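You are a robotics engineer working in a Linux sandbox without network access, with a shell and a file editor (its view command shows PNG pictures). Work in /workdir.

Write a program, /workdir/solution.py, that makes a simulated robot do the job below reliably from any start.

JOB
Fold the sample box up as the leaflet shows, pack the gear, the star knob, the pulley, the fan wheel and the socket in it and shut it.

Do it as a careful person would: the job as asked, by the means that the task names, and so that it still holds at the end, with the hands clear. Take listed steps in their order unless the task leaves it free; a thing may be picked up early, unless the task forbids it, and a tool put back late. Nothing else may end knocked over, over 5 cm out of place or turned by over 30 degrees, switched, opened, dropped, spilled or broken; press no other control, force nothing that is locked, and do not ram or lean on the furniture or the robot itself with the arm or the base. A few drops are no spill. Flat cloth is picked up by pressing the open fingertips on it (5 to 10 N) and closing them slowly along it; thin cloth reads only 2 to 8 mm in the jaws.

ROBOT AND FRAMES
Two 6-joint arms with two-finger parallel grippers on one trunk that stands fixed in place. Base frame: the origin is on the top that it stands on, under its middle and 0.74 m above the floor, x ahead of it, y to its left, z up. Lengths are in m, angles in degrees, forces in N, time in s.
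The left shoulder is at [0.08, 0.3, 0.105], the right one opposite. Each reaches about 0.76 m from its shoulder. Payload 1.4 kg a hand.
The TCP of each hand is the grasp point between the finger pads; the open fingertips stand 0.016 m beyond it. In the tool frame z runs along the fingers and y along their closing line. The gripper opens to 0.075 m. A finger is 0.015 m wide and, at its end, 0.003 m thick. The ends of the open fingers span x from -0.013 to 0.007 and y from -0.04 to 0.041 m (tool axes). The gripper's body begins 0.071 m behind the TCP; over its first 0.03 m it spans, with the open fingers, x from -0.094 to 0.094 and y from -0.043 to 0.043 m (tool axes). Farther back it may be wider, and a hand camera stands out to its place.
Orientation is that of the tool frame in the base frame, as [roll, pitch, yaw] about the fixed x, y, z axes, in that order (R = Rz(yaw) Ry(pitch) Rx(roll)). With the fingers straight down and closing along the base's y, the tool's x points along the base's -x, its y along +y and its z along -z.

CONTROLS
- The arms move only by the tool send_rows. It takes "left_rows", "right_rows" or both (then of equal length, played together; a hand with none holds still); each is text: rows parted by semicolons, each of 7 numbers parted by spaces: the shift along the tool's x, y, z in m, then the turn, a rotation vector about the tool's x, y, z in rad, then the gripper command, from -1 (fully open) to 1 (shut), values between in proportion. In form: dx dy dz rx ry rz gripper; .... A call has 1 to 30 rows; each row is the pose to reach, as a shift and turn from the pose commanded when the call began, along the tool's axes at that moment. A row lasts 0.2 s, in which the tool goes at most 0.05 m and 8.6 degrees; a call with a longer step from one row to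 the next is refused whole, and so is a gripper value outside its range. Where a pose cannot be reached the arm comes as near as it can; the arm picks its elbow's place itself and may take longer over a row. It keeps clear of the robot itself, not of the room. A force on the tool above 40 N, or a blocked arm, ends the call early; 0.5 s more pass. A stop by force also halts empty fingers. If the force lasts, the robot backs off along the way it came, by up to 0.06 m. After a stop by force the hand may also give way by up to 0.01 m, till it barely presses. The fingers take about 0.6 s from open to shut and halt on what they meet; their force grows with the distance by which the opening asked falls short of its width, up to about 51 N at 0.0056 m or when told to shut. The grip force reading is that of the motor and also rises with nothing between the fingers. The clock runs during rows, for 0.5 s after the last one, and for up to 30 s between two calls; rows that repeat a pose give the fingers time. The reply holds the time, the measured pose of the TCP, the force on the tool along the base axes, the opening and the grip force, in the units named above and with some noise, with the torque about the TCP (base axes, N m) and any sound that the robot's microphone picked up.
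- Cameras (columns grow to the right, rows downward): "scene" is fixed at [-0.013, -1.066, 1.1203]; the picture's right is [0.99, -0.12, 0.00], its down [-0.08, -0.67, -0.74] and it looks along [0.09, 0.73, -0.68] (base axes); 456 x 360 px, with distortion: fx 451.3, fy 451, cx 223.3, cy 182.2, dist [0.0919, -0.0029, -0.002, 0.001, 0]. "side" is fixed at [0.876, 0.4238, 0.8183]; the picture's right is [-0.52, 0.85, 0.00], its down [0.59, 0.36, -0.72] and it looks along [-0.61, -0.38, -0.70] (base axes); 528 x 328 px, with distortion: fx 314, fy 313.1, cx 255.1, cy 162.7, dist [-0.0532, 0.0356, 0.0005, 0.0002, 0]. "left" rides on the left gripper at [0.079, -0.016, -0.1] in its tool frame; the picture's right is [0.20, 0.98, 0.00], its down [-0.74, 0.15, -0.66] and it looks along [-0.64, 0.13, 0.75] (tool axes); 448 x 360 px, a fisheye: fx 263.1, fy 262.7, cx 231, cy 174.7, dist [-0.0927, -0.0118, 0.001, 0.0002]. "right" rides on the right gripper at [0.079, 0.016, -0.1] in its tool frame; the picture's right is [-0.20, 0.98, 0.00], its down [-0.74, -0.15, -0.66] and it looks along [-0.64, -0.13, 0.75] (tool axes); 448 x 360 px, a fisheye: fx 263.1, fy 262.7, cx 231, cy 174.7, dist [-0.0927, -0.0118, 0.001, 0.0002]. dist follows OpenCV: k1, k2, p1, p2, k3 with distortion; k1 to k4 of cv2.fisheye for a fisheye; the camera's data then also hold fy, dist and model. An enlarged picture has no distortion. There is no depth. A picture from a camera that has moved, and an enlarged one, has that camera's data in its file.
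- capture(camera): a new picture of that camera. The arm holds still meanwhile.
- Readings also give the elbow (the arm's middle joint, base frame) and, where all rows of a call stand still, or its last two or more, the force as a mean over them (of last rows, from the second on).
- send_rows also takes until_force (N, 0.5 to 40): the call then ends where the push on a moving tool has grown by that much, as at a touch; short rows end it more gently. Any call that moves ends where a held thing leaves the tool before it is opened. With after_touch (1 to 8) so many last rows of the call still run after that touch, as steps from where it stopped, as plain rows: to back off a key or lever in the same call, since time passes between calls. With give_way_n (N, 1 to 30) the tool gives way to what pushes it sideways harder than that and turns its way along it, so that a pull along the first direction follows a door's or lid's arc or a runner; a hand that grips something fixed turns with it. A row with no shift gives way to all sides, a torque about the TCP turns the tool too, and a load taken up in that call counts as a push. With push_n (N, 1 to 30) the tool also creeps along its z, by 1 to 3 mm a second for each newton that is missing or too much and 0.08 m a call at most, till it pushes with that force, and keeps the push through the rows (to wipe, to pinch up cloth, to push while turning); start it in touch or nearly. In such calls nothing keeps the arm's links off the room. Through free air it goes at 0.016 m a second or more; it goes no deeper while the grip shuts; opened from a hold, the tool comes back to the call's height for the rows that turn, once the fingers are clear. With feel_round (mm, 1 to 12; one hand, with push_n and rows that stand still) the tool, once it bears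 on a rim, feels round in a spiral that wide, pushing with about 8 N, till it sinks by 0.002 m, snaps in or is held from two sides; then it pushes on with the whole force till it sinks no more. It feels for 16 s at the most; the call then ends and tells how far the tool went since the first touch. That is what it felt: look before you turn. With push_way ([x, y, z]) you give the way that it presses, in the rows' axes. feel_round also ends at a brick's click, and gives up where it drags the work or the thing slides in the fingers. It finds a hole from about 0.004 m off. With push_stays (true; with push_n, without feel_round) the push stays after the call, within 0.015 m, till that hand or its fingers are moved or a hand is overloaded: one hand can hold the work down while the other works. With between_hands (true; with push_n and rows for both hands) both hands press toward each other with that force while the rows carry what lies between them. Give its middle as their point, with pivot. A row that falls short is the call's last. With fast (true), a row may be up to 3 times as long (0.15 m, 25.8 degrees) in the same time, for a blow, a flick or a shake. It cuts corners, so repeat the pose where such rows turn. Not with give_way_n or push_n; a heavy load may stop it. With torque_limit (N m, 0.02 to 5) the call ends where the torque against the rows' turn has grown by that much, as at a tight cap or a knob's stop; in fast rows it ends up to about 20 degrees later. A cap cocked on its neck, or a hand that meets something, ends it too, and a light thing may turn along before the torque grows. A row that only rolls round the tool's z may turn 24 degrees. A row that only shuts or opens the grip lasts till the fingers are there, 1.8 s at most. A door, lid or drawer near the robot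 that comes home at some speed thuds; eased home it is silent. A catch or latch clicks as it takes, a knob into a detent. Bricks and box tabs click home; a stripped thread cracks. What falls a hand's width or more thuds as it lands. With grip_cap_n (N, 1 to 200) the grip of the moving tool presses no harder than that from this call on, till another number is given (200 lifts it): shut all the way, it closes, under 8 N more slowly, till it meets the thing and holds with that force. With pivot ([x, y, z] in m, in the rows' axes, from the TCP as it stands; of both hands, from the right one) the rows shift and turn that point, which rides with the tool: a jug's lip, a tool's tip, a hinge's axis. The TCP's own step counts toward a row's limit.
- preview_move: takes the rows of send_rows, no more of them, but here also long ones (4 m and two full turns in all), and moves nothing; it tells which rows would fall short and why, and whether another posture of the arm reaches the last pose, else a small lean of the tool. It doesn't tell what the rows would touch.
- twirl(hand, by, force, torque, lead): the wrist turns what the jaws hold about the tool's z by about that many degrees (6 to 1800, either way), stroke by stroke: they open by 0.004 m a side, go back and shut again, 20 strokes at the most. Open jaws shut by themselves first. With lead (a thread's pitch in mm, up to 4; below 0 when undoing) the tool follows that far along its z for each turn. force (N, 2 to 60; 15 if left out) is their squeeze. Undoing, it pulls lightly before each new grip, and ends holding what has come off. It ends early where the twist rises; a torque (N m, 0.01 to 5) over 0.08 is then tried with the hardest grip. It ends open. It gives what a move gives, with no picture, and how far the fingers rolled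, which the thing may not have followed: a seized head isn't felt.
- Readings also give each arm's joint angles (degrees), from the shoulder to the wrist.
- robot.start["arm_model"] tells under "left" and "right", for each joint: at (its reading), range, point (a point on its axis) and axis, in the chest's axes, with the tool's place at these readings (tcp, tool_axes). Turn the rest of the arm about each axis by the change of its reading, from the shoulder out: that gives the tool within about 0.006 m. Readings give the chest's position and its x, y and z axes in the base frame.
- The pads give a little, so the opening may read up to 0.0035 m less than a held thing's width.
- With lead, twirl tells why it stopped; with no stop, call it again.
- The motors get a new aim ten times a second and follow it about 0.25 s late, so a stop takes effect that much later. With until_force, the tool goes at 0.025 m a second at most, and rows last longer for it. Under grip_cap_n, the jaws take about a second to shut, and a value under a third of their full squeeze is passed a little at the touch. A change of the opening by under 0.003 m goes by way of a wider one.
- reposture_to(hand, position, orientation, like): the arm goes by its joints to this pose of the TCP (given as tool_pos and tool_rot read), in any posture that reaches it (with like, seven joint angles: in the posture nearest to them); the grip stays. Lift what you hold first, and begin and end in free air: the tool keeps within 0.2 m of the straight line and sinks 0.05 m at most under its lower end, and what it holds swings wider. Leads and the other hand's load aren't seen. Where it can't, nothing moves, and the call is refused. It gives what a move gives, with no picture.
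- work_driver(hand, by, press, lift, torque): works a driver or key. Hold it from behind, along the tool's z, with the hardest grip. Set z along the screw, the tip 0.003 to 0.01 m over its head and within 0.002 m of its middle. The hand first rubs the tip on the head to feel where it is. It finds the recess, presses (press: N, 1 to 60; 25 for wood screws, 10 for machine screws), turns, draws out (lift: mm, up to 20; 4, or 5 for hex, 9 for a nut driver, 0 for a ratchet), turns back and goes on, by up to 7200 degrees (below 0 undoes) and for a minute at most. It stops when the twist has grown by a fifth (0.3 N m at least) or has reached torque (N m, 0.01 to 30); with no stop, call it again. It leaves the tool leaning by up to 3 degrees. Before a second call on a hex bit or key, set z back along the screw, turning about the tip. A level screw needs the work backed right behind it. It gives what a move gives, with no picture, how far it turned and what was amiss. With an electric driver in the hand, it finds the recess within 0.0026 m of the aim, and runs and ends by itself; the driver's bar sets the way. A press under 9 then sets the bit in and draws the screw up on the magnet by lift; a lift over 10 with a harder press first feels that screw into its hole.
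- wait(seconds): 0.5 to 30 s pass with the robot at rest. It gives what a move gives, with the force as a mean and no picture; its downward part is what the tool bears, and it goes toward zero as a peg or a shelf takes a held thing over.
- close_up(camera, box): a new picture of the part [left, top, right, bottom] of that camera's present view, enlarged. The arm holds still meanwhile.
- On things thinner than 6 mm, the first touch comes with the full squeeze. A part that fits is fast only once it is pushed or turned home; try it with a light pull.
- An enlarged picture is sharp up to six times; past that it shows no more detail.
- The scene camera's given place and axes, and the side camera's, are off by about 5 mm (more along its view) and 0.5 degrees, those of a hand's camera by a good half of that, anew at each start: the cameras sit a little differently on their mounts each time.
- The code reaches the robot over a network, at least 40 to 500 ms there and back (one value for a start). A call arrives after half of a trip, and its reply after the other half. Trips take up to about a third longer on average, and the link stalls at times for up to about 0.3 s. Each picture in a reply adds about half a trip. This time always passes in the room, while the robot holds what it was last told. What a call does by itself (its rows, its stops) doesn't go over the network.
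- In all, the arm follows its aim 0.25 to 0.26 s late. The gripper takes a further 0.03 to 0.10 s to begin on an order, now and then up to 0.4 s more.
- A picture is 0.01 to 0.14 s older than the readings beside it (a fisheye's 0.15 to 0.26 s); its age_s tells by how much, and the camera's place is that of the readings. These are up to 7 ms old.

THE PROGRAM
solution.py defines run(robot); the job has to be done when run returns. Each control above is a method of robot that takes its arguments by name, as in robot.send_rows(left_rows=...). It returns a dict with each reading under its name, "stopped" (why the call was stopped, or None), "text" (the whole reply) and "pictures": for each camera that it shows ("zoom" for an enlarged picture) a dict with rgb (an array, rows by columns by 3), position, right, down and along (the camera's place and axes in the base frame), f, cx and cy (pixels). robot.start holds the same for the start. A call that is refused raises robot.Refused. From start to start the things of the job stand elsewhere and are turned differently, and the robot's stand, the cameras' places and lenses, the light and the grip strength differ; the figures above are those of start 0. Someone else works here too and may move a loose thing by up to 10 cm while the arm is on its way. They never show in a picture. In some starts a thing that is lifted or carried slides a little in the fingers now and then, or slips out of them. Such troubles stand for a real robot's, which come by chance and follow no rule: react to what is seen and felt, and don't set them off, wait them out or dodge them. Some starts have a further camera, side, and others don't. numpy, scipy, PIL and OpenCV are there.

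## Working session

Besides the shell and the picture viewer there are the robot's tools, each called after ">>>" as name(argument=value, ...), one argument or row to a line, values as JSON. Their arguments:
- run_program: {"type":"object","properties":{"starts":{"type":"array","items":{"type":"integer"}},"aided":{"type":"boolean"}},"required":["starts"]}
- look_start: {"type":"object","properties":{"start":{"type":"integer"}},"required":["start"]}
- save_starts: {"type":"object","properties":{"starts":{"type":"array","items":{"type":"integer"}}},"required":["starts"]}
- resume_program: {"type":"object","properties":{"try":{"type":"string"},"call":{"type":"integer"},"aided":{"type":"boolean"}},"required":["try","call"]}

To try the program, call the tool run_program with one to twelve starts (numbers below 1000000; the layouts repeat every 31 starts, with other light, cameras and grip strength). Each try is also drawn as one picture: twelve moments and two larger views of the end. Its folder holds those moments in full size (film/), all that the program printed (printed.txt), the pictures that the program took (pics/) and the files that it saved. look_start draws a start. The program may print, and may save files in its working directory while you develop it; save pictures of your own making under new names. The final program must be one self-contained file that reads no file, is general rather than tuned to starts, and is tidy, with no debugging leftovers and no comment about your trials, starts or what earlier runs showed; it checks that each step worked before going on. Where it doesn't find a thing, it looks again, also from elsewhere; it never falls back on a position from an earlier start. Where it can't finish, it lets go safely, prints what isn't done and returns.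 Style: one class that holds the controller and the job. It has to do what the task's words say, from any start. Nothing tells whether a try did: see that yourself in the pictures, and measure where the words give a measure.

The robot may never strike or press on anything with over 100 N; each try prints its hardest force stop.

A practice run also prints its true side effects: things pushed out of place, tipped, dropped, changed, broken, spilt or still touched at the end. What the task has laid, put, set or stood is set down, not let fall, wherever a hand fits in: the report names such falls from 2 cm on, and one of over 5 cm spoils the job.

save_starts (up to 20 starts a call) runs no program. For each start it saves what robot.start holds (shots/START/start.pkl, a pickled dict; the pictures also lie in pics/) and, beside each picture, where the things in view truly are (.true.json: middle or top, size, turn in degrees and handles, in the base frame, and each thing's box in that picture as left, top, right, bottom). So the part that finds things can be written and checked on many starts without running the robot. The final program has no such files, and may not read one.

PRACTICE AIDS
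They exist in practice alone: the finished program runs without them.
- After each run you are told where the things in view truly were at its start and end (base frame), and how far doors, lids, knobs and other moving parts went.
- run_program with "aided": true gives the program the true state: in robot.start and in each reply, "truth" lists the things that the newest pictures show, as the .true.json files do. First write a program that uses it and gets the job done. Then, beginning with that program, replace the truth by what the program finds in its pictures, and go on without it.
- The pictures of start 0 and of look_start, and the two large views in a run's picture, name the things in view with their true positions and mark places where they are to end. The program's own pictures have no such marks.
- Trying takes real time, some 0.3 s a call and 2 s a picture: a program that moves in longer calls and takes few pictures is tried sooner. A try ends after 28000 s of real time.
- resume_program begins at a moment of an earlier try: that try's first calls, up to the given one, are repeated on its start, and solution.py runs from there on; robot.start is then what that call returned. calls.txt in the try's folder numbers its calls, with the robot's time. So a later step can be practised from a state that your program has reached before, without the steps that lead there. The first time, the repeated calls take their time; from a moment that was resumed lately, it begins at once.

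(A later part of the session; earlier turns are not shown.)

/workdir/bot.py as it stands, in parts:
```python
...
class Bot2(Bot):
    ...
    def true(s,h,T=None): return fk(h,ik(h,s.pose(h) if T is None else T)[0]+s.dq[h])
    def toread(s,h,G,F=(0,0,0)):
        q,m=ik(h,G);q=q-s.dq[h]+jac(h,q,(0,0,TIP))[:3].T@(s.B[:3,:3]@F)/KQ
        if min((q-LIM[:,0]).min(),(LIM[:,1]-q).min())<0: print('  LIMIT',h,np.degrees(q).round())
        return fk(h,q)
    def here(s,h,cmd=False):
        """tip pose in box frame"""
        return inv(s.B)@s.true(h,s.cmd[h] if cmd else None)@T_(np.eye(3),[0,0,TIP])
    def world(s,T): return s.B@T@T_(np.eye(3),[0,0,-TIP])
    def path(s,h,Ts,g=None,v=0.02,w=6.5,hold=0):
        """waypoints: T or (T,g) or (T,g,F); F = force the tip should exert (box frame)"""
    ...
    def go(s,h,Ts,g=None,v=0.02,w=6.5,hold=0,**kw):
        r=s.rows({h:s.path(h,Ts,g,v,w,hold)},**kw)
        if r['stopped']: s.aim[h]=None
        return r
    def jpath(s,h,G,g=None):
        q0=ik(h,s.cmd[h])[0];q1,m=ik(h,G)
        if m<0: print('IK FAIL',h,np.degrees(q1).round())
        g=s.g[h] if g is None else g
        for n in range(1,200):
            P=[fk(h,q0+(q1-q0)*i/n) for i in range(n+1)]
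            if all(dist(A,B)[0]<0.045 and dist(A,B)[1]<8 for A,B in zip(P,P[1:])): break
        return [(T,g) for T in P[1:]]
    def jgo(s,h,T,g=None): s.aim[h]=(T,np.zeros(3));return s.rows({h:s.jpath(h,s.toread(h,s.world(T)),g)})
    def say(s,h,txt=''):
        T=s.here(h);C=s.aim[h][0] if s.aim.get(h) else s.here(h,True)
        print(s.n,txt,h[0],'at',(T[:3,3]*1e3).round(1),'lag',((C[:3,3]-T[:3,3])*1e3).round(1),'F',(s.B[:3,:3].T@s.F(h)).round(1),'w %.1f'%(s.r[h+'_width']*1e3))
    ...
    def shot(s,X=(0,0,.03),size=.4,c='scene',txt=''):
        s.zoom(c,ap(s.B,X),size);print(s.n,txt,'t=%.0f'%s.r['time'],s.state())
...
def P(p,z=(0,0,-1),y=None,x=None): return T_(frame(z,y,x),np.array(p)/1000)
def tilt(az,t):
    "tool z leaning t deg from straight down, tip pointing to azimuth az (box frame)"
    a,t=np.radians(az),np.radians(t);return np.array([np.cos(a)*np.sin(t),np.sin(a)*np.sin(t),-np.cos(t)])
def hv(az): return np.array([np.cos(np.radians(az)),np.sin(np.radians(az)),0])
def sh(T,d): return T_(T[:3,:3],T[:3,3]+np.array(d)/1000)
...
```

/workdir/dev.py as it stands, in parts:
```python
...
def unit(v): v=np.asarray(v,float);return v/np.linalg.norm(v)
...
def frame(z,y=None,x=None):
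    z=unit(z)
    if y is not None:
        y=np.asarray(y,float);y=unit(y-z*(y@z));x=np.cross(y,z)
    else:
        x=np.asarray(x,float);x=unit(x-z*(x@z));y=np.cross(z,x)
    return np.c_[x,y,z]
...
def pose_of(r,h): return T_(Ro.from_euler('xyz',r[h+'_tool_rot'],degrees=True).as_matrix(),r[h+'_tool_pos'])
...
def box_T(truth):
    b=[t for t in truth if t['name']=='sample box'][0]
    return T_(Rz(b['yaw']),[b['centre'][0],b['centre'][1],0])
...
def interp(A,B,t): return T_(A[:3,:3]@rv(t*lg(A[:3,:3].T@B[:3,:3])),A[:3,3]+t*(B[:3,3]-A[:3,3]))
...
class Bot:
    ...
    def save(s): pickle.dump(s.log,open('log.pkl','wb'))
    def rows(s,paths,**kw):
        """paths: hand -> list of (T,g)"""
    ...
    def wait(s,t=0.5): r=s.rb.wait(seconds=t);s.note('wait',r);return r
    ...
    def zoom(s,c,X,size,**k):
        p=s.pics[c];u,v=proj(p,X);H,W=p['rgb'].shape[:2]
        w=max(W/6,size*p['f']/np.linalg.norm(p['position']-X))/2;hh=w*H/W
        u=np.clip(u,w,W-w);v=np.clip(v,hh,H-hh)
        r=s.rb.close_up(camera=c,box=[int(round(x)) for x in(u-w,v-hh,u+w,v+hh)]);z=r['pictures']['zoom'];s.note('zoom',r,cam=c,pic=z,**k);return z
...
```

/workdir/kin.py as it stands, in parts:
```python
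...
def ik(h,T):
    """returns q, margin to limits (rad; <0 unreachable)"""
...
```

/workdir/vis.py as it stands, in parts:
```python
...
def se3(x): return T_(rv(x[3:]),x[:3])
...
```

>>> resume_program(
  try="007_start1",
  call=23,
  aided=true,
)

```text
start 1: the program ran to its end; ended at 67 s after 16 calls; force stops 0; side effects: sample box is still touched; picture: runs/013_start1/film.png
truly, at the start (base frame, m): sample box middle [0.224, 0.011, 0.002], turned 70.0 degrees; gear middle [0.411, 0.369, 0.017], turned -142.0 degrees; sample box inside top [0.223, 0.011, 0.003], turned 70.0 degrees; star knob middle [0.348, 0.32, 0.017], turned -142.0 degrees; pulley middle [0.459, 0.308, 0.017], turned -142.0 degrees; fan wheel middle [0.396, 0.258, 0.017], turned -142.0 degrees; socket middle [0.507, 0.246, 0.017], turned -142.0 degrees; sample board middle [0.424, 0.288, 0.004], turned -142.0 degrees; sample box left front ear middle [0.283, -0.126, 0.002], turned to -0.0 degrees (shut 90.0, open 0.0); sample box right front ear middle [0.357, 0.079, 0.002], turned to -0.0 degrees (shut 90.0, open 0.0); sample box right side middle [0.261, 0.114, 0.002], turned to 0.0 degrees (shut 90.0, open 0.0); sample box inner wall middle [0.366, -0.04, 0.002], turned to 0.0 degrees (shut 90.0, open 0.0); sample box wall top middle [0.342, -0.032, 0.002], turned to -0.0 degrees (shut 90.0, open 0.0); sample box right back ear middle [0.169, 0.147, 0.002], turned to 0.0 degrees (shut 90.0, open 0.0); sample box front wall middle [0.318, -0.023, 0.002], turned to -0.0 degrees (shut 90.0, open 0.0); sample box left side middle [0.187, -0.092, 0.002], turned to 0.0 degrees (shut 90.0, open 0.0)
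truly, at the end (base frame, m): sample box middle [0.223, 0.008, 0.002], turned 70.0 degrees; gear middle [0.411, 0.369, 0.017], turned -142.0 degrees; sample box inside top [0.222, 0.009, 0.003], turned 70.0 degrees; star knob middle [0.348, 0.32, 0.017], turned -142.0 degrees; pulley middle [0.459, 0.308, 0.017], turned -142.0 degrees; fan wheel middle [0.396, 0.258, 0.017], turned -142.0 degrees; socket middle [0.507, 0.246, 0.017], turned -142.0 degrees; sample box left side middle [0.186, -0.094, 0.007], turned to 13.5 degrees (shut 90.0, open 0.0); sample box left back ear middle [0.093, -0.06, 0.007], turned to 0.1 degrees (shut 90.0, open 0.0); sample box left front ear middle [0.281, -0.129, 0.007], turned to 0.0 degrees (shut 90.0, open 0.0); sample board middle [0.424, 0.288, 0.004], turned -142.0 degrees; sample box back wall middle [0.13, 0.042, 0.002], turned to 0.1 degrees (shut 90.0, open 0.0); sample box front wall middle [0.316, -0.026, 0.002], turned to 0.0 degrees (shut 90.0, open 0.0); sample box wall top middle [0.341, -0.035, 0.002], turned to -0.0 degrees (shut 90.0, open 0.0); sample box inner wall middle [0.365, -0.044, 0.002], turned to -0.0 degrees (shut 90.0, open 0.0); sample box left lid wing middle [0.005, -0.017, 0.002], turned to 0.0 degrees (shut 90.0, open 0.0)
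truly, parts that move: sample box left front ear turns from 90 (shut) to 0 (open) degrees: -0 at the start, -0 to -0 on the way, 0 at the end; sample box right front ear turns from 90 (shut) to 0 (open) degrees: -0 at the start, -0 to -0 on the way, -0 at the end; sample box right side turns from 90 (shut) to 0 (open) degrees: 0 at the start, 0 to 0 on the way, 0 at the end; sample box inner wall turns from 90 (shut) to 0 (open) degrees: 0 at the start, 0 to 0 on the way, -0 at the end; sample box wall top turns from 90 (shut) to 0 (open) degrees: -0 at the start, -0 to -0 on the way, -0 at the end; sample box right back ear turns from 90 (shut) to 0 (open) degrees: 0 at the start, 0 to 0 on the way, 0 at the end; sample box front wall turns from 90 (shut) to 0 (open) degrees: -0 at the start, -0 to -0 on the way, 0 at the end; sample box left side turns from 90 (shut) to 0 (open) degrees: 0 at the start, 0 to 30.6 on the way, 13.5 at the end
26 press r at [-102.7    2.    -1.2] lag [ 3.2 -2.   3.2] F [-4.   1.7 19.5] w 74.2
27 sq r at [-101.     2.3   -1. ] lag [ 1.5 -2.3  3. ] F [-0.4  0.9 16.8] w 67.8
10.2
28 a4 r at [-100.8    1.9    1.5] lag [ 1.3 -1.9  2.9] F [-4.1  4.3 16.8] w 67.6
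8.3
29 a8 r at [-99.7   2.1   4.3] lag [ 0.4 -2.1  2.5] F [-3.   2.9 18.8] w 67.2
13.1
30  t=58 box [-1.  2.  2.] yaw 70 tilt 0 bw=0 fw=0 iw=0 lbe=0 lfe=0 llw=0 ls=13 wt=0
31 a14 r at [-98.4   2.    7.9] lag [-0.3 -2.   2.4] F [-3.6  2.  17.3] w 66.4
9.0
32 a20 r at [-96.6   2.2  11.1] lag [-1.1 -2.2  2.7] F [-2.6  1.4 18.3] w 64.9
9.5
33  t=62 box [-1.  2.  2.] yaw 70 tilt 0 bw=0 fw=0 iw=0 lbe=0 lfe=0 llw=0 ls=31 wt=0
34 a26 r at [-93.6   2.3  13.2] lag [-2.8 -2.3  4. ] F [ 1.5 -0.9 14.7] w 56.1
0.1
35 a32 r at [-86.9   2.7  11.8] lag [-7.9 -2.7  8.6] F [-4.8 -0.6  4.2] w 37.2
0.1
36  t=64 box [-3.  1.  2.] yaw 70 tilt 0 bw=0 fw=0 iw=0 lbe=0 lfe=0 ls=14 rs=0 wt=0
39  t=67 box [-4.  2.  2.] yaw 70 tilt 0 bw=0 fw=0 iw=0 lbe=0 lfe=0 llw=0 ls=14 wt=0
```

```bash
cd /workdir
cat > solution.py <<'E'
import sys;sys.path.insert(0,'/workdir')
from bot import *
def run(robot):
    b=Bot2(robot,'013_start1',39)
    try:
        L,R='left','right'
        b.B=b.B@se3([-.003,0,0,0,0,0]);b.aim={}
        b.go(R,sh(b.here(R),(0,0,50)),grip_cap_n=200)
        H=P((45,-10,3),tilt(180,35),x=hv(90));print(np.degrees(ik(L,b.world(H))[0]))
        b.jgo(L,sh(H,(0,0,70)),1);b.go(L,[sh(H,(0,0,5)),(H,None,(0,0,-10))]);b.say(L)
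        def at(a,r,off,t):
            a=np.radians(a);return P((-86.5-r*np.cos(a)-off*np.sin(a),0,1.5+r*np.sin(a)-off*np.cos(a)),tilt(0,t),x=hv(-90))
        b.go(R,sh(at(0,60,0,50),(0,0,40)),g=1);b.go(R,at(0,55,-3.5,50),hold=1);b.say(R)
        b.go(R,at(0,38,-3.5,50),v=.005,hold=1);b.say(R);b.shot((-.09,0,.02),.25)
        prev=10
        for top,hold in ((50,0),(90,0),(90,10),(110,0),(125,0)):
            b.go(R,[at(a,36,5,50) for a in np.linspace(prev,top,8)],hold=1)
            if hold: b.wait(hold)
            b.say(R);b.shot((-.09,0,.02),.25,txt='held')
            prev=top-40
            b.go(R,[at(a,36,5,50) for a in np.linspace(top,prev,4)],hold=1);b.shot((-.09,0,.02),.25,txt='free')
        b.wait(20);b.shot((-.09,0,.02),.25,txt='later')
    finally: b.save()
E
```

```text
(no output)
```

>>> resume_program(
  try="013_start1",
  call=39,
  aided=true,
)

```text
start 1: the program ran to its end; ended at 136 s after 30 calls; force stops 0; side effects: sample box is still touched; picture: runs/014_start1/film.png
truly, at the start (base frame, m): sample box middle [0.224, 0.011, 0.002], turned 70.0 degrees; gear middle [0.411, 0.369, 0.017], turned -142.0 degrees; sample box inside top [0.223, 0.011, 0.003], turned 70.0 degrees; star knob middle [0.348, 0.32, 0.017], turned -142.0 degrees; pulley middle [0.459, 0.308, 0.017], turned -142.0 degrees; fan wheel middle [0.396, 0.258, 0.017], turned -142.0 degrees; socket middle [0.507, 0.246, 0.017], turned -142.0 degrees; sample board middle [0.424, 0.288, 0.004], turned -142.0 degrees; sample box left front ear middle [0.283, -0.126, 0.002], turned to -0.0 degrees (shut 90.0, open 0.0); sample box right front ear middle [0.357, 0.079, 0.002], turned to -0.0 degrees (shut 90.0, open 0.0); sample box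 right side middle [0.261, 0.114, 0.002], turned to 0.0 degrees (shut 90.0, open 0.0); sample box inner wall middle [0.366, -0.04, 0.002], turned to 0.0 degrees (shut 90.0, open 0.0); sample box wall top middle [0.342, -0.032, 0.002], turned to -0.0 degrees (shut 90.0, open 0.0); sample box right back ear middle [0.169, 0.147, 0.002], turned to 0.0 degrees (shut 90.0, open 0.0); sample box front wall middle [0.318, -0.023, 0.002], turned to -0.0 degrees (shut 90.0, open 0.0); sample box left side middle [0.187, -0.092, 0.002], turned to 0.0 degrees (shut 90.0, open 0.0)
truly, at the end (base frame, m): sample box middle [0.224, 0.011, 0.002], turned 70.0 degrees; gear middle [0.411, 0.369, 0.017], turned -142.0 degrees; sample box inside top [0.222, 0.012, 0.003], turned 70.0 degrees; star knob middle [0.348, 0.32, 0.017], turned -142.0 degrees; pulley middle [0.459, 0.308, 0.017], turned -142.0 degrees; fan wheel middle [0.396, 0.258, 0.017], turned -142.0 degrees; socket middle [0.507, 0.246, 0.017], turned -142.0 degrees; sample box right side middle [0.262, 0.114, 0.002], turned to 0.0 degrees (shut 90.0, open 0.0); sample box left side middle [0.187, -0.091, 0.006], turned to 10.4 degrees (shut 90.0, open 0.0); sample box right front ear middle [0.357, 0.079, 0.002], turned to 0.0 degrees (shut 90.0, open 0.0); sample box left back ear middle [0.094, -0.057, 0.006], turned to 0.1 degrees (shut 90.0, open 0.0); sample box front wall middle [0.317, -0.023, 0.002], turned to 0.0 degrees (shut 90.0, open 0.0); sample box left front ear middle [0.282, -0.126, 0.006], turned to 0.0 degrees (shut 90.0, open 0.0); sample box wall top middle [0.341, -0.032, 0.002], turned to -0.0 degrees (shut 90.0, open 0.0); sample box right back ear middle [0.169, 0.148, 0.002], turned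 to 0.1 degrees (shut 90.0, open 0.0); sample box back wall middle [0.131, 0.046, 0.002], turned to 0.0 degrees (shut 90.0, open 0.0)
truly, parts that move: sample box left front ear turns from 90 (shut) to 0 (open) degrees: -0 at the start, -0 to -0 on the way, 0 at the end; sample box right front ear turns from 90 (shut) to 0 (open) degrees: -0 at the start, -0 to -0 on the way, 0 at the end; sample box right side turns from 90 (shut) to 0 (open) degrees: 0 at the start, 0 to 0 on the way, 0 at the end; sample box inner wall turns from 90 (shut) to 0 (open) degrees: 0 at the start, 0 to 0 on the way, -0 at the end; sample box wall top turns from 90 (shut) to 0 (open) degrees: -0 at the start, -0 to -0 on the way, -0 at the end; sample box right back ear turns from 90 (shut) to 0 (open) degrees: 0 at the start, 0 to 0.1 on the way, 0.1 at the end; sample box front wall turns from 90 (shut) to 0 (open) degrees: -0 at the start, -0 to 0.1 on the way, 0 at the end; sample box left side turns from 90 (shut) to 0 (open) degrees: 0 at the start, 0 to 30.7 on the way, 10.4 at the end
.1 8.2] w 0.1
  LIMIT right [ 69.  20.  96.  92.  89. -89.]
  LIMIT right [ 64. -82. 179.  35.  86. -92.]
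44  r at [-119.9    2.9    6. ] lag [-21.6  -2.9  -1. ] F [-1.4  0.   1.9] w 0.1
  LIMIT right [ 64. -79. 179.  31.  86. -92.]
  LIMIT right [ 65. -75. 179.  27.  86. -92.]
  LIMIT right [ 65. -71. 179.  24.  86. -91.]
  LIMIT right [ 65. -67. 179.  20.  87. -91.]
45  r at [-102.4    2.6    4.9] lag [-22.1  -2.6   0.1] F [-1.1 -1.3  0.1] w 0.1
46  t=79 box [2. 2. 2.] yaw 70 tilt 0 fw=0 iw=0 lbe=0 lfe=0 ls=7 rbe=0 rfe=0 rs=0 wt=0
  LIMIT right [ 65. -66. 179.  18.  87. -91.]
  LIMIT right [ 65. -66. 178.  19.  87. -91.]
  LIMIT right [ 65. -66. 178.  19.  87. -91.]
  LIMIT right [ 65. -65. 177.  20.  87. -91.]
  LIMIT right [ 66. -65. 176.  20.  87. -91.]
  LIMIT right [ 66. -64. 175.  20.  87. -91.]
47  r at [-92.4   3.3  19.5] lag [-21.1  -3.3   6.4] F [-1.4 -1.1 -0.7] w 0.1
48 held t=82 box [2. 2. 2.] yaw 70 tilt 0 bw=0 fw=0 lbe=0 lfe=0 ls=10 rbe=0 rfe=0 rs=0 wt=0
  LIMIT right [ 66. -64. 176.  20.  87. -91.]
  LIMIT right [ 65. -66. 177.  20.  87. -91.]
  LIMIT right [ 65. -66. 179.  18.  87. -91.]
50 free t=84 box [2. 2. 2.] yaw 70 tilt 0 fw=0 iw=0 lbe=0 lfe=0 ls=8 rbe=0 rfe=0 rs=0 wt=0
  LIMIT right [ 65. -66. 179.  18.  87. -91.]
  LIMIT right [ 65. -66. 178.  19.  87. -91.]
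  LIMIT right [ 66. -65. 176.  20.  87. -91.]
51  r at [-70.5   3.   28.6] lag [-21.   -3.    8.9] F [-3.1 -0.3  0.2] w 0.1
52 held t=87 box [2. 2. 2.] yaw 70 tilt 0 bw=0 fw=0 lbe=0 lfe=0 ls=10 rbe=0 rfe=0 rs=0 wt=0
54 free t=89 box [2. 2. 2.] yaw 70 tilt 0 bw=0 fw=0 lbe=0 lfe=0 ls=10 rbe=0 rfe=0 rs=0 wt=0
56  r at [-70.    3.4  29.3] lag [-21.5  -3.4   8.2] F [-1.4 -0.7 -0.1] w 0.1
57 held t=103 box [2. 2. 2.] yaw 70 tilt 0 bw=0 fw=0 lbe=0 lfe=0 ls=10 rbe=0 rfe=0 rs=0 wt=0
59 free t=105 box [2. 2. 2.] yaw 70 tilt 0 bw=0 fw=0 lbe=0 lfe=0 ls=10 rbe=0 rfe=0 rs=0 wt=0
60  r at [-58.2   2.5  27. ] lag [-20.7  -2.5  10. ] F [-2.2  0.9 -0.2] w 0.1
61 held t=108 box [2. 2. 2.] yaw 70 tilt 0 bw=0 fw=0 lbe=0 lfe=0 ls=10 rbe=0 rfe=0 rs=0 wt=0
63 free t=110 box [2. 2. 2.] yaw 70 tilt 0 bw=0 fw=0 lbe=0 lfe=0 ls=10 rbe=0 rfe=0 rs=0 wt=0
64  r at [-49.7   2.9  22.6] lag [-20.2  -2.9  11.3] F [-2.6 -0.3  0.1] w 0.1
65 held t=112 box [2. 2. 2.] yaw 70 tilt 0 bw=0 fw=0 lbe=0 lfe=0 ls=10 rbe=0 rfe=0 rs=0 wt=0
67 free t=114 box [2. 2. 2.] yaw 70 tilt 0 bw=0 fw=0 lbe=0 lfe=0 ls=10 rbe=0 rfe=0 rs=0 wt=0
69 later t=135 box [2. 2. 2.] yaw 70 tilt 0 bw=0 fw=0 lbe=0 lfe=0 ls=10 rbe=0 rfe=0 rs=0 wt=0
```

```bash
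cd /workdir; sed -i 's/print(.  LIMIT.,h,np.degrees(q).round())/raise RuntimeError(f"LIMIT {h} {np.degrees(q).round()}")/' bot.py; cat > solution.py <<'E'
import sys;sys.path.insert(0,'/workdir')
from bot import *
def run(robot):
    b=Bot2(robot,'013_start1',39)
    try:
        L,R='left','right'
        b.B=b.B@se3([-.003,0,0,0,0,0]);b.aim={}
        b.go(R,sh(b.here(R),(0,0,50)),grip_cap_n=200)
        H=P((45,-10,3),tilt(180,35),x=hv(90))
        b.jgo(L,sh(H,(0,0,70)),1);b.go(L,[sh(H,(0,0,5)),(H,None,(0,0,-10))])
        def at(a,r,off,t=32):
            a=np.radians(a);return P((-86.5-r*np.cos(a)-off*np.sin(a),0,1.5+r*np.sin(a)-off*np.cos(a)),tilt(0,t),x=hv(-90))
        b.go(R,sh(at(0,55,0),(0,0,40)),g=1);b.go(R,at(0,53,-2.5),hold=1);b.say(R)
        b.go(R,at(0,40,-2.5),v=.005,hold=1);b.say(R);b.shot((-.09,0,.02),.25)
        prev=10
        for top,hold in ((50,0),(90,0),(90,10),(110,0),(130,0)):
            b.go(R,[at(a,39,4) for a in np.linspace(prev,top,8)],hold=1)
            if hold: b.wait(hold)
            b.say(R);b.shot((-.09,0,.02),.25,txt='held')
            prev=top-40
            b.go(R,[at(a,39,4) for a in np.linspace(top,prev,4)],hold=1);b.shot((-.09,0,.02),.25,txt='free')
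        b.wait(20);b.shot((-.09,0,.02),.25,txt='later')
    finally: b.save()
E
```

```text
(no output)
```

>>> resume_program(
  try="013_start1",
  call=39,
  aided=true,
)

```text
start 1: the program crashed; ended at 68 s after 0 calls; force stops 0; side effects: sample box is still touched; picture: runs/015_start1/film.png
truly, at the start (base frame, m): sample box middle [0.224, 0.011, 0.002], turned 70.0 degrees; gear middle [0.411, 0.369, 0.017], turned -142.0 degrees; sample box inside top [0.223, 0.011, 0.003], turned 70.0 degrees; star knob middle [0.348, 0.32, 0.017], turned -142.0 degrees; pulley middle [0.459, 0.308, 0.017], turned -142.0 degrees; fan wheel middle [0.396, 0.258, 0.017], turned -142.0 degrees; socket middle [0.507, 0.246, 0.017], turned -142.0 degrees; sample board middle [0.424, 0.288, 0.004], turned -142.0 degrees; sample box left front ear middle [0.283, -0.126, 0.002], turned to -0.0 degrees (shut 90.0, open 0.0); sample box right front ear middle [0.357, 0.079, 0.002], turned to -0.0 degrees (shut 90.0, open 0.0); sample box right side middle [0.261, 0.114, 0.002], turned to 0.0 degrees (shut 90.0, open 0.0); sample box inner wall middle [0.366, -0.04, 0.002], turned to 0.0 degrees (shut 90.0, open 0.0); sample box wall top middle [0.342, -0.032, 0.002], turned to -0.0 degrees (shut 90.0, open 0.0); sample box right back ear middle [0.169, 0.147, 0.002], turned to 0.0 degrees (shut 90.0, open 0.0); sample box front wall middle [0.318, -0.023, 0.002], turned to -0.0 degrees (shut 90.0, open 0.0); sample box left side middle [0.187, -0.092, 0.002], turned to 0.0 degrees (shut 90.0, open 0.0)
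truly, at the end (base frame, m): sample box middle [0.222, 0.006, 0.002], turned 69.0 degrees; gear middle [0.411, 0.369, 0.017], turned -142.0 degrees; sample box inside top [0.221, 0.006, 0.003], turned 69.0 degrees; star knob middle [0.348, 0.32, 0.017], turned -142.0 degrees; pulley middle [0.459, 0.308, 0.017], turned -142.0 degrees; fan wheel middle [0.396, 0.258, 0.017], turned -142.0 degrees; socket middle [0.507, 0.246, 0.017], turned -142.0 degrees; sample box left side middle [0.184, -0.096, 0.007], turned to 13.4 degrees (shut 90.0, open 0.0); sample box left back ear middle [0.092, -0.061, 0.007], turned to 0.1 degrees (shut 90.0, open 0.0); sample box left front ear middle [0.28, -0.131, 0.007], turned to 0.0 degrees (shut 90.0, open 0.0); sample board middle [0.424, 0.288, 0.004], turned -142.0 degrees; sample box back wall middle [0.129, 0.041, 0.002], turned to 0.1 degrees (shut 90.0, open 0.0); sample box front wall middle [0.315, -0.029, 0.002], turned to 0.0 degrees (shut 90.0, open 0.0); sample box wall top middle [0.34, -0.038, 0.002], turned to -0.0 degrees (shut 90.0, open 0.0); sample box inner wall middle [0.363, -0.047, 0.002], turned to -0.0 degrees (shut 90.0, open 0.0); sample box left lid wing middle [0.004, -0.018, 0.002], turned to 0.0 degrees (shut 90.0, open 0.0)
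truly, parts that move: sample box left front ear turns from 90 (shut) to 0 (open) degrees: -0 at the start, -0 to -0 on the way, 0 at the end; sample box right front ear turns from 90 (shut) to 0 (open) degrees: -0 at the start, -0 to -0 on the way, -0 at the end; sample box right side turns from 90 (shut) to 0 (open) degrees: 0 at the start, 0 to 0 on the way, 0 at the end; sample box inner wall turns from 90 (shut) to 0 (open) degrees: 0 at the start, 0 to 0 on the way, -0 at the end; sample box wall top turns from 90 (shut) to 0 (open) degrees: -0 at the start, -0 to -0 on the way, -0 at the end; sample box right back ear turns from 90 (shut) to 0 (open) degrees: 0 at the start, 0 to 0 on the way, 0 at the end; sample box front wall turns from 90 (shut) to 0 (open) degrees: -0 at the start, -0 to -0 on the way, 0 at the end; sample box left side turns from 90 (shut) to 0 (open) degrees: 0 at the start, 0 to 13.4 on the way, 13.4 at the end
Traceback (most recent call last):
  File "solution.py", line 8, in run
    b.go(R,sh(b.here(R),(0,0,50)),grip_cap_n=200)
    ~~~~^^^^^^^^^^^^^^^^^^^^^^^^^^^^^^^^^^^^^^^^^
  File "/workdir/bot.py", line 44, in go
    r=s.rows({h:s.path(h,Ts,g,v,w,hold)},**kw)
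                ~~~~~~^^^^^^^^^^^^^^^^^
  File "/workdir/bot.py", line 39, in path
    t=(i+1)/n;out.append((s.toread(h,s.world(interp(A,B,t)),F0+(F1-F0)*t),g0+(g1-g0)*(t if g is None else 1)))
                          ~~~~~~~~^^^^^^^^^^^^^^^^^^^^^^^^^^^^^^^^^^^^^^^
  File "/workdir/bot.py", line 22, in toread
    if min((q-LIM[:,0]).min(),(LIM[:,1]-q).min())<0: raise RuntimeError(f"LIMIT {h} {np.degrees(q).round()}")
                                                     ^^^^^^^^^^^^^^^^^^^^^^^^^^^^^^^^^^^^^^^^^^^^^^^^^^^^^^^^
RuntimeError: LIMIT right [ 69.  28.  92.  90.  89. -90.]
```

```bash
cd /workdir
python3 - <<'E'
s=open('solution.py').read()
s=s.replace("b.go(R,sh(b.here(R),(0,0,50)),grip_cap_n=200)","b.go(R,P((-100,0,55),x=hv(-90)),grip_cap_n=200)")
s=s.replace("b.B=b.B@se3([-.003,0,0,0,0,0]);b.aim={}","b.aim={};b.shot();b.B=b.B@se3([ap(inv(b.B),box_T(b.truth)[:3,3])[0],0,0,0,0,0])")
open('solution.py','w').write(s)
E
```

```text
(no output)
```

>>> resume_program(
  try="013_start1",
  call=39,
  aided=true,
)

```text
start 1: the program ran to its end; ended at 135 s after 31 calls; force stops 0; side effects: sample box is still touched; picture: runs/016_start1/film.png
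truly, at the start (base frame, m): sample box middle [0.224, 0.011, 0.002], turned 70.0 degrees; gear middle [0.411, 0.369, 0.017], turned -142.0 degrees; sample box inside top [0.223, 0.011, 0.003], turned 70.0 degrees; star knob middle [0.348, 0.32, 0.017], turned -142.0 degrees; pulley middle [0.459, 0.308, 0.017], turned -142.0 degrees; fan wheel middle [0.396, 0.258, 0.017], turned -142.0 degrees; socket middle [0.507, 0.246, 0.017], turned -142.0 degrees; sample board middle [0.424, 0.288, 0.004], turned -142.0 degrees; sample box left front ear middle [0.283, -0.126, 0.002], turned to -0.0 degrees (shut 90.0, open 0.0); sample box right front ear middle [0.357, 0.079, 0.002], turned to -0.0 degrees (shut 90.0, open 0.0); sample box right side middle [0.261, 0.114, 0.002], turned to 0.0 degrees (shut 90.0, open 0.0); sample box inner wall middle [0.366, -0.04, 0.002], turned to 0.0 degrees (shut 90.0, open 0.0); sample box wall top middle [0.342, -0.032, 0.002], turned to -0.0 degrees (shut 90.0, open 0.0); sample box right back ear middle [0.169, 0.147, 0.002], turned to 0.0 degrees (shut 90.0, open 0.0); sample box front wall middle [0.318, -0.023, 0.002], turned to -0.0 degrees (shut 90.0, open 0.0); sample box left side middle [0.187, -0.092, 0.002], turned to 0.0 degrees (shut 90.0, open 0.0)
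truly, at the end (base frame, m): sample box middle [0.224, 0.01, 0.002], turned 70.0 degrees; gear middle [0.411, 0.369, 0.017], turned -142.0 degrees; sample box inside top [0.222, 0.011, 0.003], turned 70.0 degrees; star knob middle [0.348, 0.32, 0.017], turned -142.0 degrees; pulley middle [0.459, 0.308, 0.017], turned -142.0 degrees; fan wheel middle [0.396, 0.258, 0.017], turned -142.0 degrees; socket middle [0.507, 0.246, 0.017], turned -142.0 degrees; sample box left side middle [0.186, -0.092, 0.006], turned to 10.4 degrees (shut 90.0, open 0.0); sample box right side middle [0.261, 0.113, 0.002], turned to 0.0 degrees (shut 90.0, open 0.0); sample box front wall middle [0.317, -0.024, 0.002], turned to 0.0 degrees (shut 90.0, open 0.0); sample box right front ear middle [0.357, 0.077, 0.002], turned to 0.0 degrees (shut 90.0, open 0.0); sample box left back ear middle [0.094, -0.058, 0.006], turned to 0.1 degrees (shut 90.0, open 0.0); sample box left front ear middle [0.282, -0.127, 0.006], turned to 0.0 degrees (shut 90.0, open 0.0); sample box back wall middle [0.13, 0.044, 0.002], turned to 0.0 degrees (shut 90.0, open 0.0); sample box wall top middle [0.341, -0.033, 0.002], turned to -0.0 degrees (shut 90.0, open 0.0); sample box right back ear middle [0.169, 0.146, 0.002], turned to 0.1 degrees (shut 90.0, open 0.0)
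truly, parts that move: sample box left front ear turns from 90 (shut) to 0 (open) degrees: -0 at the start, -0 to -0 on the way, 0 at the end; sample box right front ear turns from 90 (shut) to 0 (open) degrees: -0 at the start, -0 to -0 on the way, 0 at the end; sample box right side turns from 90 (shut) to 0 (open) degrees: 0 at the start, 0 to 0 on the way, 0 at the end; sample box inner wall turns from 90 (shut) to 0 (open) degrees: 0 at the start, 0 to 0 on the way, -0 at the end; sample box wall top turns from 90 (shut) to 0 (open) degrees: -0 at the start, -0 to -0 on the way, -0 at the end; sample box right back ear turns from 90 (shut) to 0 (open) degrees: 0 at the start, 0 to 0.1 on the way, 0.1 at the end; sample box front wall turns from 90 (shut) to 0 (open) degrees: -0 at the start, -0 to -0 on the way, 0 at the end; sample box left side turns from 90 (shut) to 0 (open) degrees: 0 at the start, 0 to 15.5 on the way, 10.4 at the end
40  t=67 box [-6.  2.  2.] yaw 69 tilt 0 bw=0 fw=0 iw=0 lbe=0 lfe=0 llw=0 ls=13 wt=0
45  r at [-141.2    0.5    4.5] lag [ 1.7 -0.5 -0.5] F [ 0.9 -0.3  0. ] w 0.0
46  r at [-128.4    0.6    3.4] lag [ 1.9 -0.6  0.6] F [-2.4 -0.2 -1.2] w 0.0
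47  t=79 box [5. 2. 2.] yaw 70 tilt 0 bw=0 fw=0 lbe=0 lfe=0 ls=13 rbe=0 rfe=0 rs=0 wt=0
48  r at [-114.5    0.6   28.6] lag [-0.1 -0.6  0.2] F [-1.5 -0.1 -1.5] w 0.0
49 held t=82 box [5. 2. 2.] yaw 70 tilt 0 bw=0 fw=0 lbe=0 lfe=0 ls=16 rbe=0 rfe=0 rs=0 wt=0
51 free t=84 box [4. 2. 2.] yaw 70 tilt 0 bw=0 fw=0 lbe=0 lfe=0 ls=5 rbe=0 rfe=0 rs=0 wt=0
52  r at [-92.2  -0.2  39.5] lag [1.7 0.2 1. ] F [-2.   0.2 -1.3] w 0.0
53 held t=86 box [4. 2. 2.] yaw 70 tilt 0 bw=0 fw=0 lbe=0 lfe=0 ls=10 rbe=0 rfe=0 rs=0 wt=0
55 free t=88 box [4. 2. 2.] yaw 70 tilt 0 bw=0 fw=0 lbe=0 lfe=0 ls=10 rbe=0 rfe=0 rs=0 wt=0
57  r at [-90.9   0.4  40.3] lag [ 0.4 -0.4  0.2] F [-1.2 -0.7 -0.4] w 0.0
58 held t=102 box [4. 2. 2.] yaw 70 tilt 0 bw=0 fw=0 lbe=0 lfe=0 ls=10 rbe=0 rfe=0 rs=0 wt=0
60 free t=104 box [4. 2. 2.] yaw 70 tilt 0 bw=0 fw=0 lbe=0 lfe=0 ls=10 rbe=0 rfe=0 rs=0 wt=0
61  r at [-78.4   0.5  38.5] lag [ 1.4 -0.5  1. ] F [-1.6 -0.3 -1.4] w 0.0
62 held t=107 box [4. 2. 2.] yaw 70 tilt 0 bw=0 fw=0 lbe=0 lfe=0 ls=10 rbe=0 rfe=0 rs=0 wt=0
64 free t=109 box [4. 2. 2.] yaw 70 tilt 0 bw=0 fw=0 lbe=0 lfe=0 ls=10 rbe=0 rfe=0 rs=0 wt=0
65  r at [-66.   -0.3  33.9] lag [1.5 0.3 0. ] F [-2.8  0.5 -0.3] w 0.0
66 held t=112 box [4. 2. 2.] yaw 70 tilt 0 bw=0 fw=0 lbe=0 lfe=0 ls=10 rbe=0 rfe=0 rs=0 wt=0
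68 free t=114 box [4. 2. 2.] yaw 70 tilt 0 bw=0 fw=0 lbe=0 lfe=0 ls=10 rbe=0 rfe=0 rs=0 wt=0
70 later t=135 box [4. 2. 2.] yaw 70 tilt 0 bw=0 fw=0 lbe=0 lfe=0 ls=10 rbe=0 rfe=0 rs=0 wt=0
```

```bash
cd /workdir; python3 - <<'E'
s=open('solution.py').read()
s=s.replace("        def at(","        b.shot();b.B=b.B@se3([ap(inv(b.B),box_T(b.truth)[:3,3])[0],0,0,0,0,0]);b.aim={}\n        def at(")
s=s.replace("at(0,40,-2.5)","at(0,33,-2.5)").replace("at(a,39,4)","at(a,33,4)").replace("prev=10","prev=18").replace("(50,0),","(60,0),")
open('solution.py','w').write(s)
E
```

```text
(no output)
```

>>> resume_program(
  try="013_start1",
  call=39,
  aided=true,
)

```text
start 1: the program ran to its end; ended at 136 s after 32 calls; force stops 0; side effects: sample box is still touched; sample box left side is still touched; picture: runs/017_start1/film.png
truly, at the start (base frame, m): sample box middle [0.224, 0.011, 0.002], turned 70.0 degrees; gear middle [0.411, 0.369, 0.017], turned -142.0 degrees; sample box inside top [0.223, 0.011, 0.003], turned 70.0 degrees; star knob middle [0.348, 0.32, 0.017], turned -142.0 degrees; pulley middle [0.459, 0.308, 0.017], turned -142.0 degrees; fan wheel middle [0.396, 0.258, 0.017], turned -142.0 degrees; socket middle [0.507, 0.246, 0.017], turned -142.0 degrees; sample board middle [0.424, 0.288, 0.004], turned -142.0 degrees; sample box left front ear middle [0.283, -0.126, 0.002], turned to -0.0 degrees (shut 90.0, open 0.0); sample box right front ear middle [0.357, 0.079, 0.002], turned to -0.0 degrees (shut 90.0, open 0.0); sample box right side middle [0.261, 0.114, 0.002], turned to 0.0 degrees (shut 90.0, open 0.0); sample box inner wall middle [0.366, -0.04, 0.002], turned to 0.0 degrees (shut 90.0, open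 0.0); sample box wall top middle [0.342, -0.032, 0.002], turned to -0.0 degrees (shut 90.0, open 0.0); sample box right back ear middle [0.169, 0.147, 0.002], turned to 0.0 degrees (shut 90.0, open 0.0); sample box front wall middle [0.318, -0.023, 0.002], turned to -0.0 degrees (shut 90.0, open 0.0); sample box left side middle [0.187, -0.092, 0.002], turned to 0.0 degrees (shut 90.0, open 0.0)
truly, at the end (base frame, m): sample box middle [0.225, 0.012, 0.002], turned 70.0 degrees; gear middle [0.411, 0.369, 0.017], turned -142.0 degrees; sample box inside top [0.223, 0.013, 0.003], turned 70.0 degrees; star knob middle [0.348, 0.32, 0.017], turned -142.0 degrees; pulley middle [0.459, 0.308, 0.017], turned -142.0 degrees; fan wheel middle [0.396, 0.258, 0.017], turned -142.0 degrees; socket middle [0.507, 0.246, 0.017], turned -142.0 degrees; sample box left side middle [0.188, -0.088, 0.013], turned to 30.1 degrees (shut 90.0, open 0.0); sample box right side middle [0.263, 0.115, 0.002], turned to 0.1 degrees (shut 90.0, open 0.0); sample box front wall middle [0.318, -0.022, 0.002], turned to 0.0 degrees (shut 90.0, open 0.0); sample box left back ear middle [0.096, -0.053, 0.013], turned to 0.1 degrees (shut 90.0, open 0.0); sample box left front ear middle [0.284, -0.123, 0.013], turned to 0.0 degrees (shut 90.0, open 0.0); sample box right front ear middle [0.358, 0.079, 0.002], turned to 0.0 degrees (shut 90.0, open 0.0); sample box back wall middle [0.132, 0.046, 0.002], turned to 0.0 degrees (shut 90.0, open 0.0); sample box wall top middle [0.342, -0.031, 0.002], turned to -0.0 degrees (shut 90.0, open 0.0); sample box right back ear middle [0.17, 0.148, 0.002], turned to 0.1 degrees (shut 90.0, open 0.0)
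truly, parts that move: sample box left front ear turns from 90 (shut) to 0 (open) degrees: -0 at the start, -0 to -0 on the way, 0 at the end; sample box right front ear turns from 90 (shut) to 0 (open) degrees: -0 at the start, -0 to -0 on the way, 0 at the end; sample box right side turns from 90 (shut) to 0 (open) degrees: 0 at the start, 0 to 0.1 on the way, 0.1 at the end; sample box inner wall turns from 90 (shut) to 0 (open) degrees: 0 at the start, 0 to 0 on the way, -0 at the end; sample box wall top turns from 90 (shut) to 0 (open) degrees: -0 at the start, -0 to -0 on the way, -0 at the end; sample box right back ear turns from 90 (shut) to 0 (open) degrees: 0 at the start, 0 to 0.1 on the way, 0.1 at the end; sample box front wall turns from 90 (shut) to 0 (open) degrees: -0 at the start, -0 to -0 on the way, 0 at the end; sample box left side turns from 90 (shut) to 0 (open) degrees: 0 at the start, 0 to 34.2 on the way, 30.1 at the end
40  t=67 box [-6.  2.  2.] yaw 69 tilt 0 bw=0 fw=0 iw=0 lbe=0 lfe=0 llw=0 ls=13 wt=0
44  t=74 box [5. 2. 2.] yaw 70 tilt 0 bw=0 fw=0 lbe=0 lfe=0 ls=13 rbe=0 rfe=0 rs=0 wt=0
46  r at [-140.4    0.9    4.4] lag [ 0.9 -0.9 -0.4] F [0.  1.2 1.3] w 0.0
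47  r at [-131.2    0.9   -2.7] lag [11.7 -0.9  6.7] F [-12.5   2.3   9.8] w 0.0
48  t=79 box [0. 2. 2.] yaw 70 tilt 0 bw=0 fw=0 lbe=0 lfe=0 ls=10 rbe=0 rfe=0 rs=0 wt=0
49  r at [-123.9    1.5   16.6] lag [17.5 -1.5 11.5] F [-6.6 -0.  -2.4] w 0.0
50 held t=82 box [0. 2. 2.] yaw 70 tilt 0 bw=0 fw=0 lbe=0 lfe=0 ls=32 rbe=0 rfe=0 rs=0 wt=0
52 free t=84 box [0. 2. 2.] yaw 70 tilt 0 bw=0 fw=0 lbe=0 lfe=0 ls=14 rbe=0 rfe=0 rs=0 wt=0
53  r at [-124.7    1.4   15.2] lag [34.2 -1.4 19.3] F [-10.8   1.4   1.8] w 0.0
54 held t=87 box [0. 2. 2.] yaw 70 tilt 0 bw=0 fw=0 lbe=0 lfe=0 ls=30 rbe=0 rfe=0 rs=0 wt=0
56 free t=89 box [0. 2. 2.] yaw 70 tilt 0 bw=0 fw=0 lbe=0 lfe=0 ls=29 rbe=0 rfe=0 rs=0 wt=0
58  r at [-124.9    2.3   15.1] lag [34.4 -2.3 19.4] F [-8.8  0.6  0.8] w 0.0
59 held t=103 box [0. 2. 2.] yaw 70 tilt 0 bw=0 fw=0 lbe=0 lfe=0 ls=29 rbe=0 rfe=0 rs=0 wt=0
61 free t=105 box [0. 2. 2.] yaw 70 tilt 0 bw=0 fw=0 lbe=0 lfe=0 ls=29 rbe=0 rfe=0 rs=0 wt=0
62  r at [-126.9    1.9    8.6] lag [47.9 -1.9 25.2] F [-13.2   2.6   0.3] w 0.0
63 held t=107 box [0. 1. 2.] yaw 70 tilt 0 bw=0 fw=0 lbe=0 lfe=0 ls=19 rbe=0 rfe=0 rs=0 wt=0
65 free t=109 box [0. 1. 2.] yaw 70 tilt 0 bw=0 fw=0 lbe=0 lfe=0 ls=34 rbe=0 rfe=0 rs=0 wt=0
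66  r at [-128.2    1.9   -0. ] lag [59.8 -1.9 29.4] F [-18.4   3.3   4.2] w 0.0
67 held t=112 box [1. 1. 2.] yaw 70 tilt 0 bw=0 fw=0 lbe=0 lfe=0 ls=8 rbe=0 rfe=0 rs=0 wt=0
69 free t=114 box [1. 1. 2.] yaw 70 tilt 0 bw=0 fw=0 lbe=0 lfe=0 ls=30 rbe=0 rfe=0 rs=0 wt=0
71 later t=135 box [1. 1. 2.] yaw 70 tilt 0 bw=0 fw=0 lbe=0 lfe=0 ls=30 rbe=0 rfe=0 rs=0 wt=0
```

```bash
cd /workdir; python3 - <<'E'
s=open('solution.py').read()
a=s.index("        def at(");b=s.index("    finally")
s=s[:a]+'''        def at(a,gap=0,s=6):
            t=np.interp(a,[20,110],[32,-5]);z=tilt(0,t);n=np.array([-z[2],0,z[0]])
            a=np.radians(a);E=np.array([-86.5-45.5*np.cos(a)-1.5*np.sin(a),0,1.5+45.5*np.sin(a)-1.5*np.cos(a)])
            return P(E+s*z-(4.2+gap)*n,z,x=hv(-90))
        b.go(R,sh(at(13),(-12,0,40)),g=1);b.go(R,sh(at(13),(-12,0,0)),hold=1);b.say(R)
        b.go(R,at(13,-2),v=.005,hold=1);b.say(R);b.shot((-.09,0,.02),.25)
        prev=18
        for top,hold in ((60,0),(90,0),(90,10),(110,0),(125,0)):
            b.go(R,[at(a,-2) for a in np.linspace(prev,top,8)],hold=1)
            if hold: b.wait(hold)
            b.say(R);b.shot((-.09,0,.02),.25,txt='held')
            prev=top-40
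            b.go(R,[at(a,-2) for a in np.linspace(top,prev,4)],hold=1);b.shot((-.09,0,.02),.25,txt='free')
        b.wait(20);b.shot((-.09,0,.02),.25,txt='later')
        b.go(R,sh(b.here(R),(-20,0,50)))
        b.go(L,sh(H,(0,0,70)));b.rows({L:b.jpath(L,pose_of(pickle.load(open('/workdir/shots/1/start.pkl','rb')),L))})
        p=np.array([.45,-.15,.2]);d=unit(b.pics['scene']['position']-p)
        z=unit(np.cross(d,np.cross([0,0,-1],d)))
        for nm,Rm,g in(('x',frame(z,x=-d),1),('x',frame(z,x=-d),-1),('y',frame(z,y=d),1),('y',frame(z,y=-d),1)):
            p2=p.copy()
            G=T_(Rm,p2);q,m=ik(R,G)
            if m<0:
                z2=unit(np.cross(d,[0,0,1]));z2*=np.sign(z2[0]);G=T_(frame(z2,x=-d) if nm=='x' else frame(z2,y=Rm[:,1]),p2);q,m=ik(R,G)
            print(nm,np.degrees(q),m)
            if m>0:
                b.rows({R:b.jpath(R,b.toread(R,G),g)});b.wait();b.zoom('scene',ap(G,[-.02,0,-.05]),.3,tool=b.true(R))
'''+s[b:]
open('solution.py','w').write(s)
E
```

```text
(no output)
```

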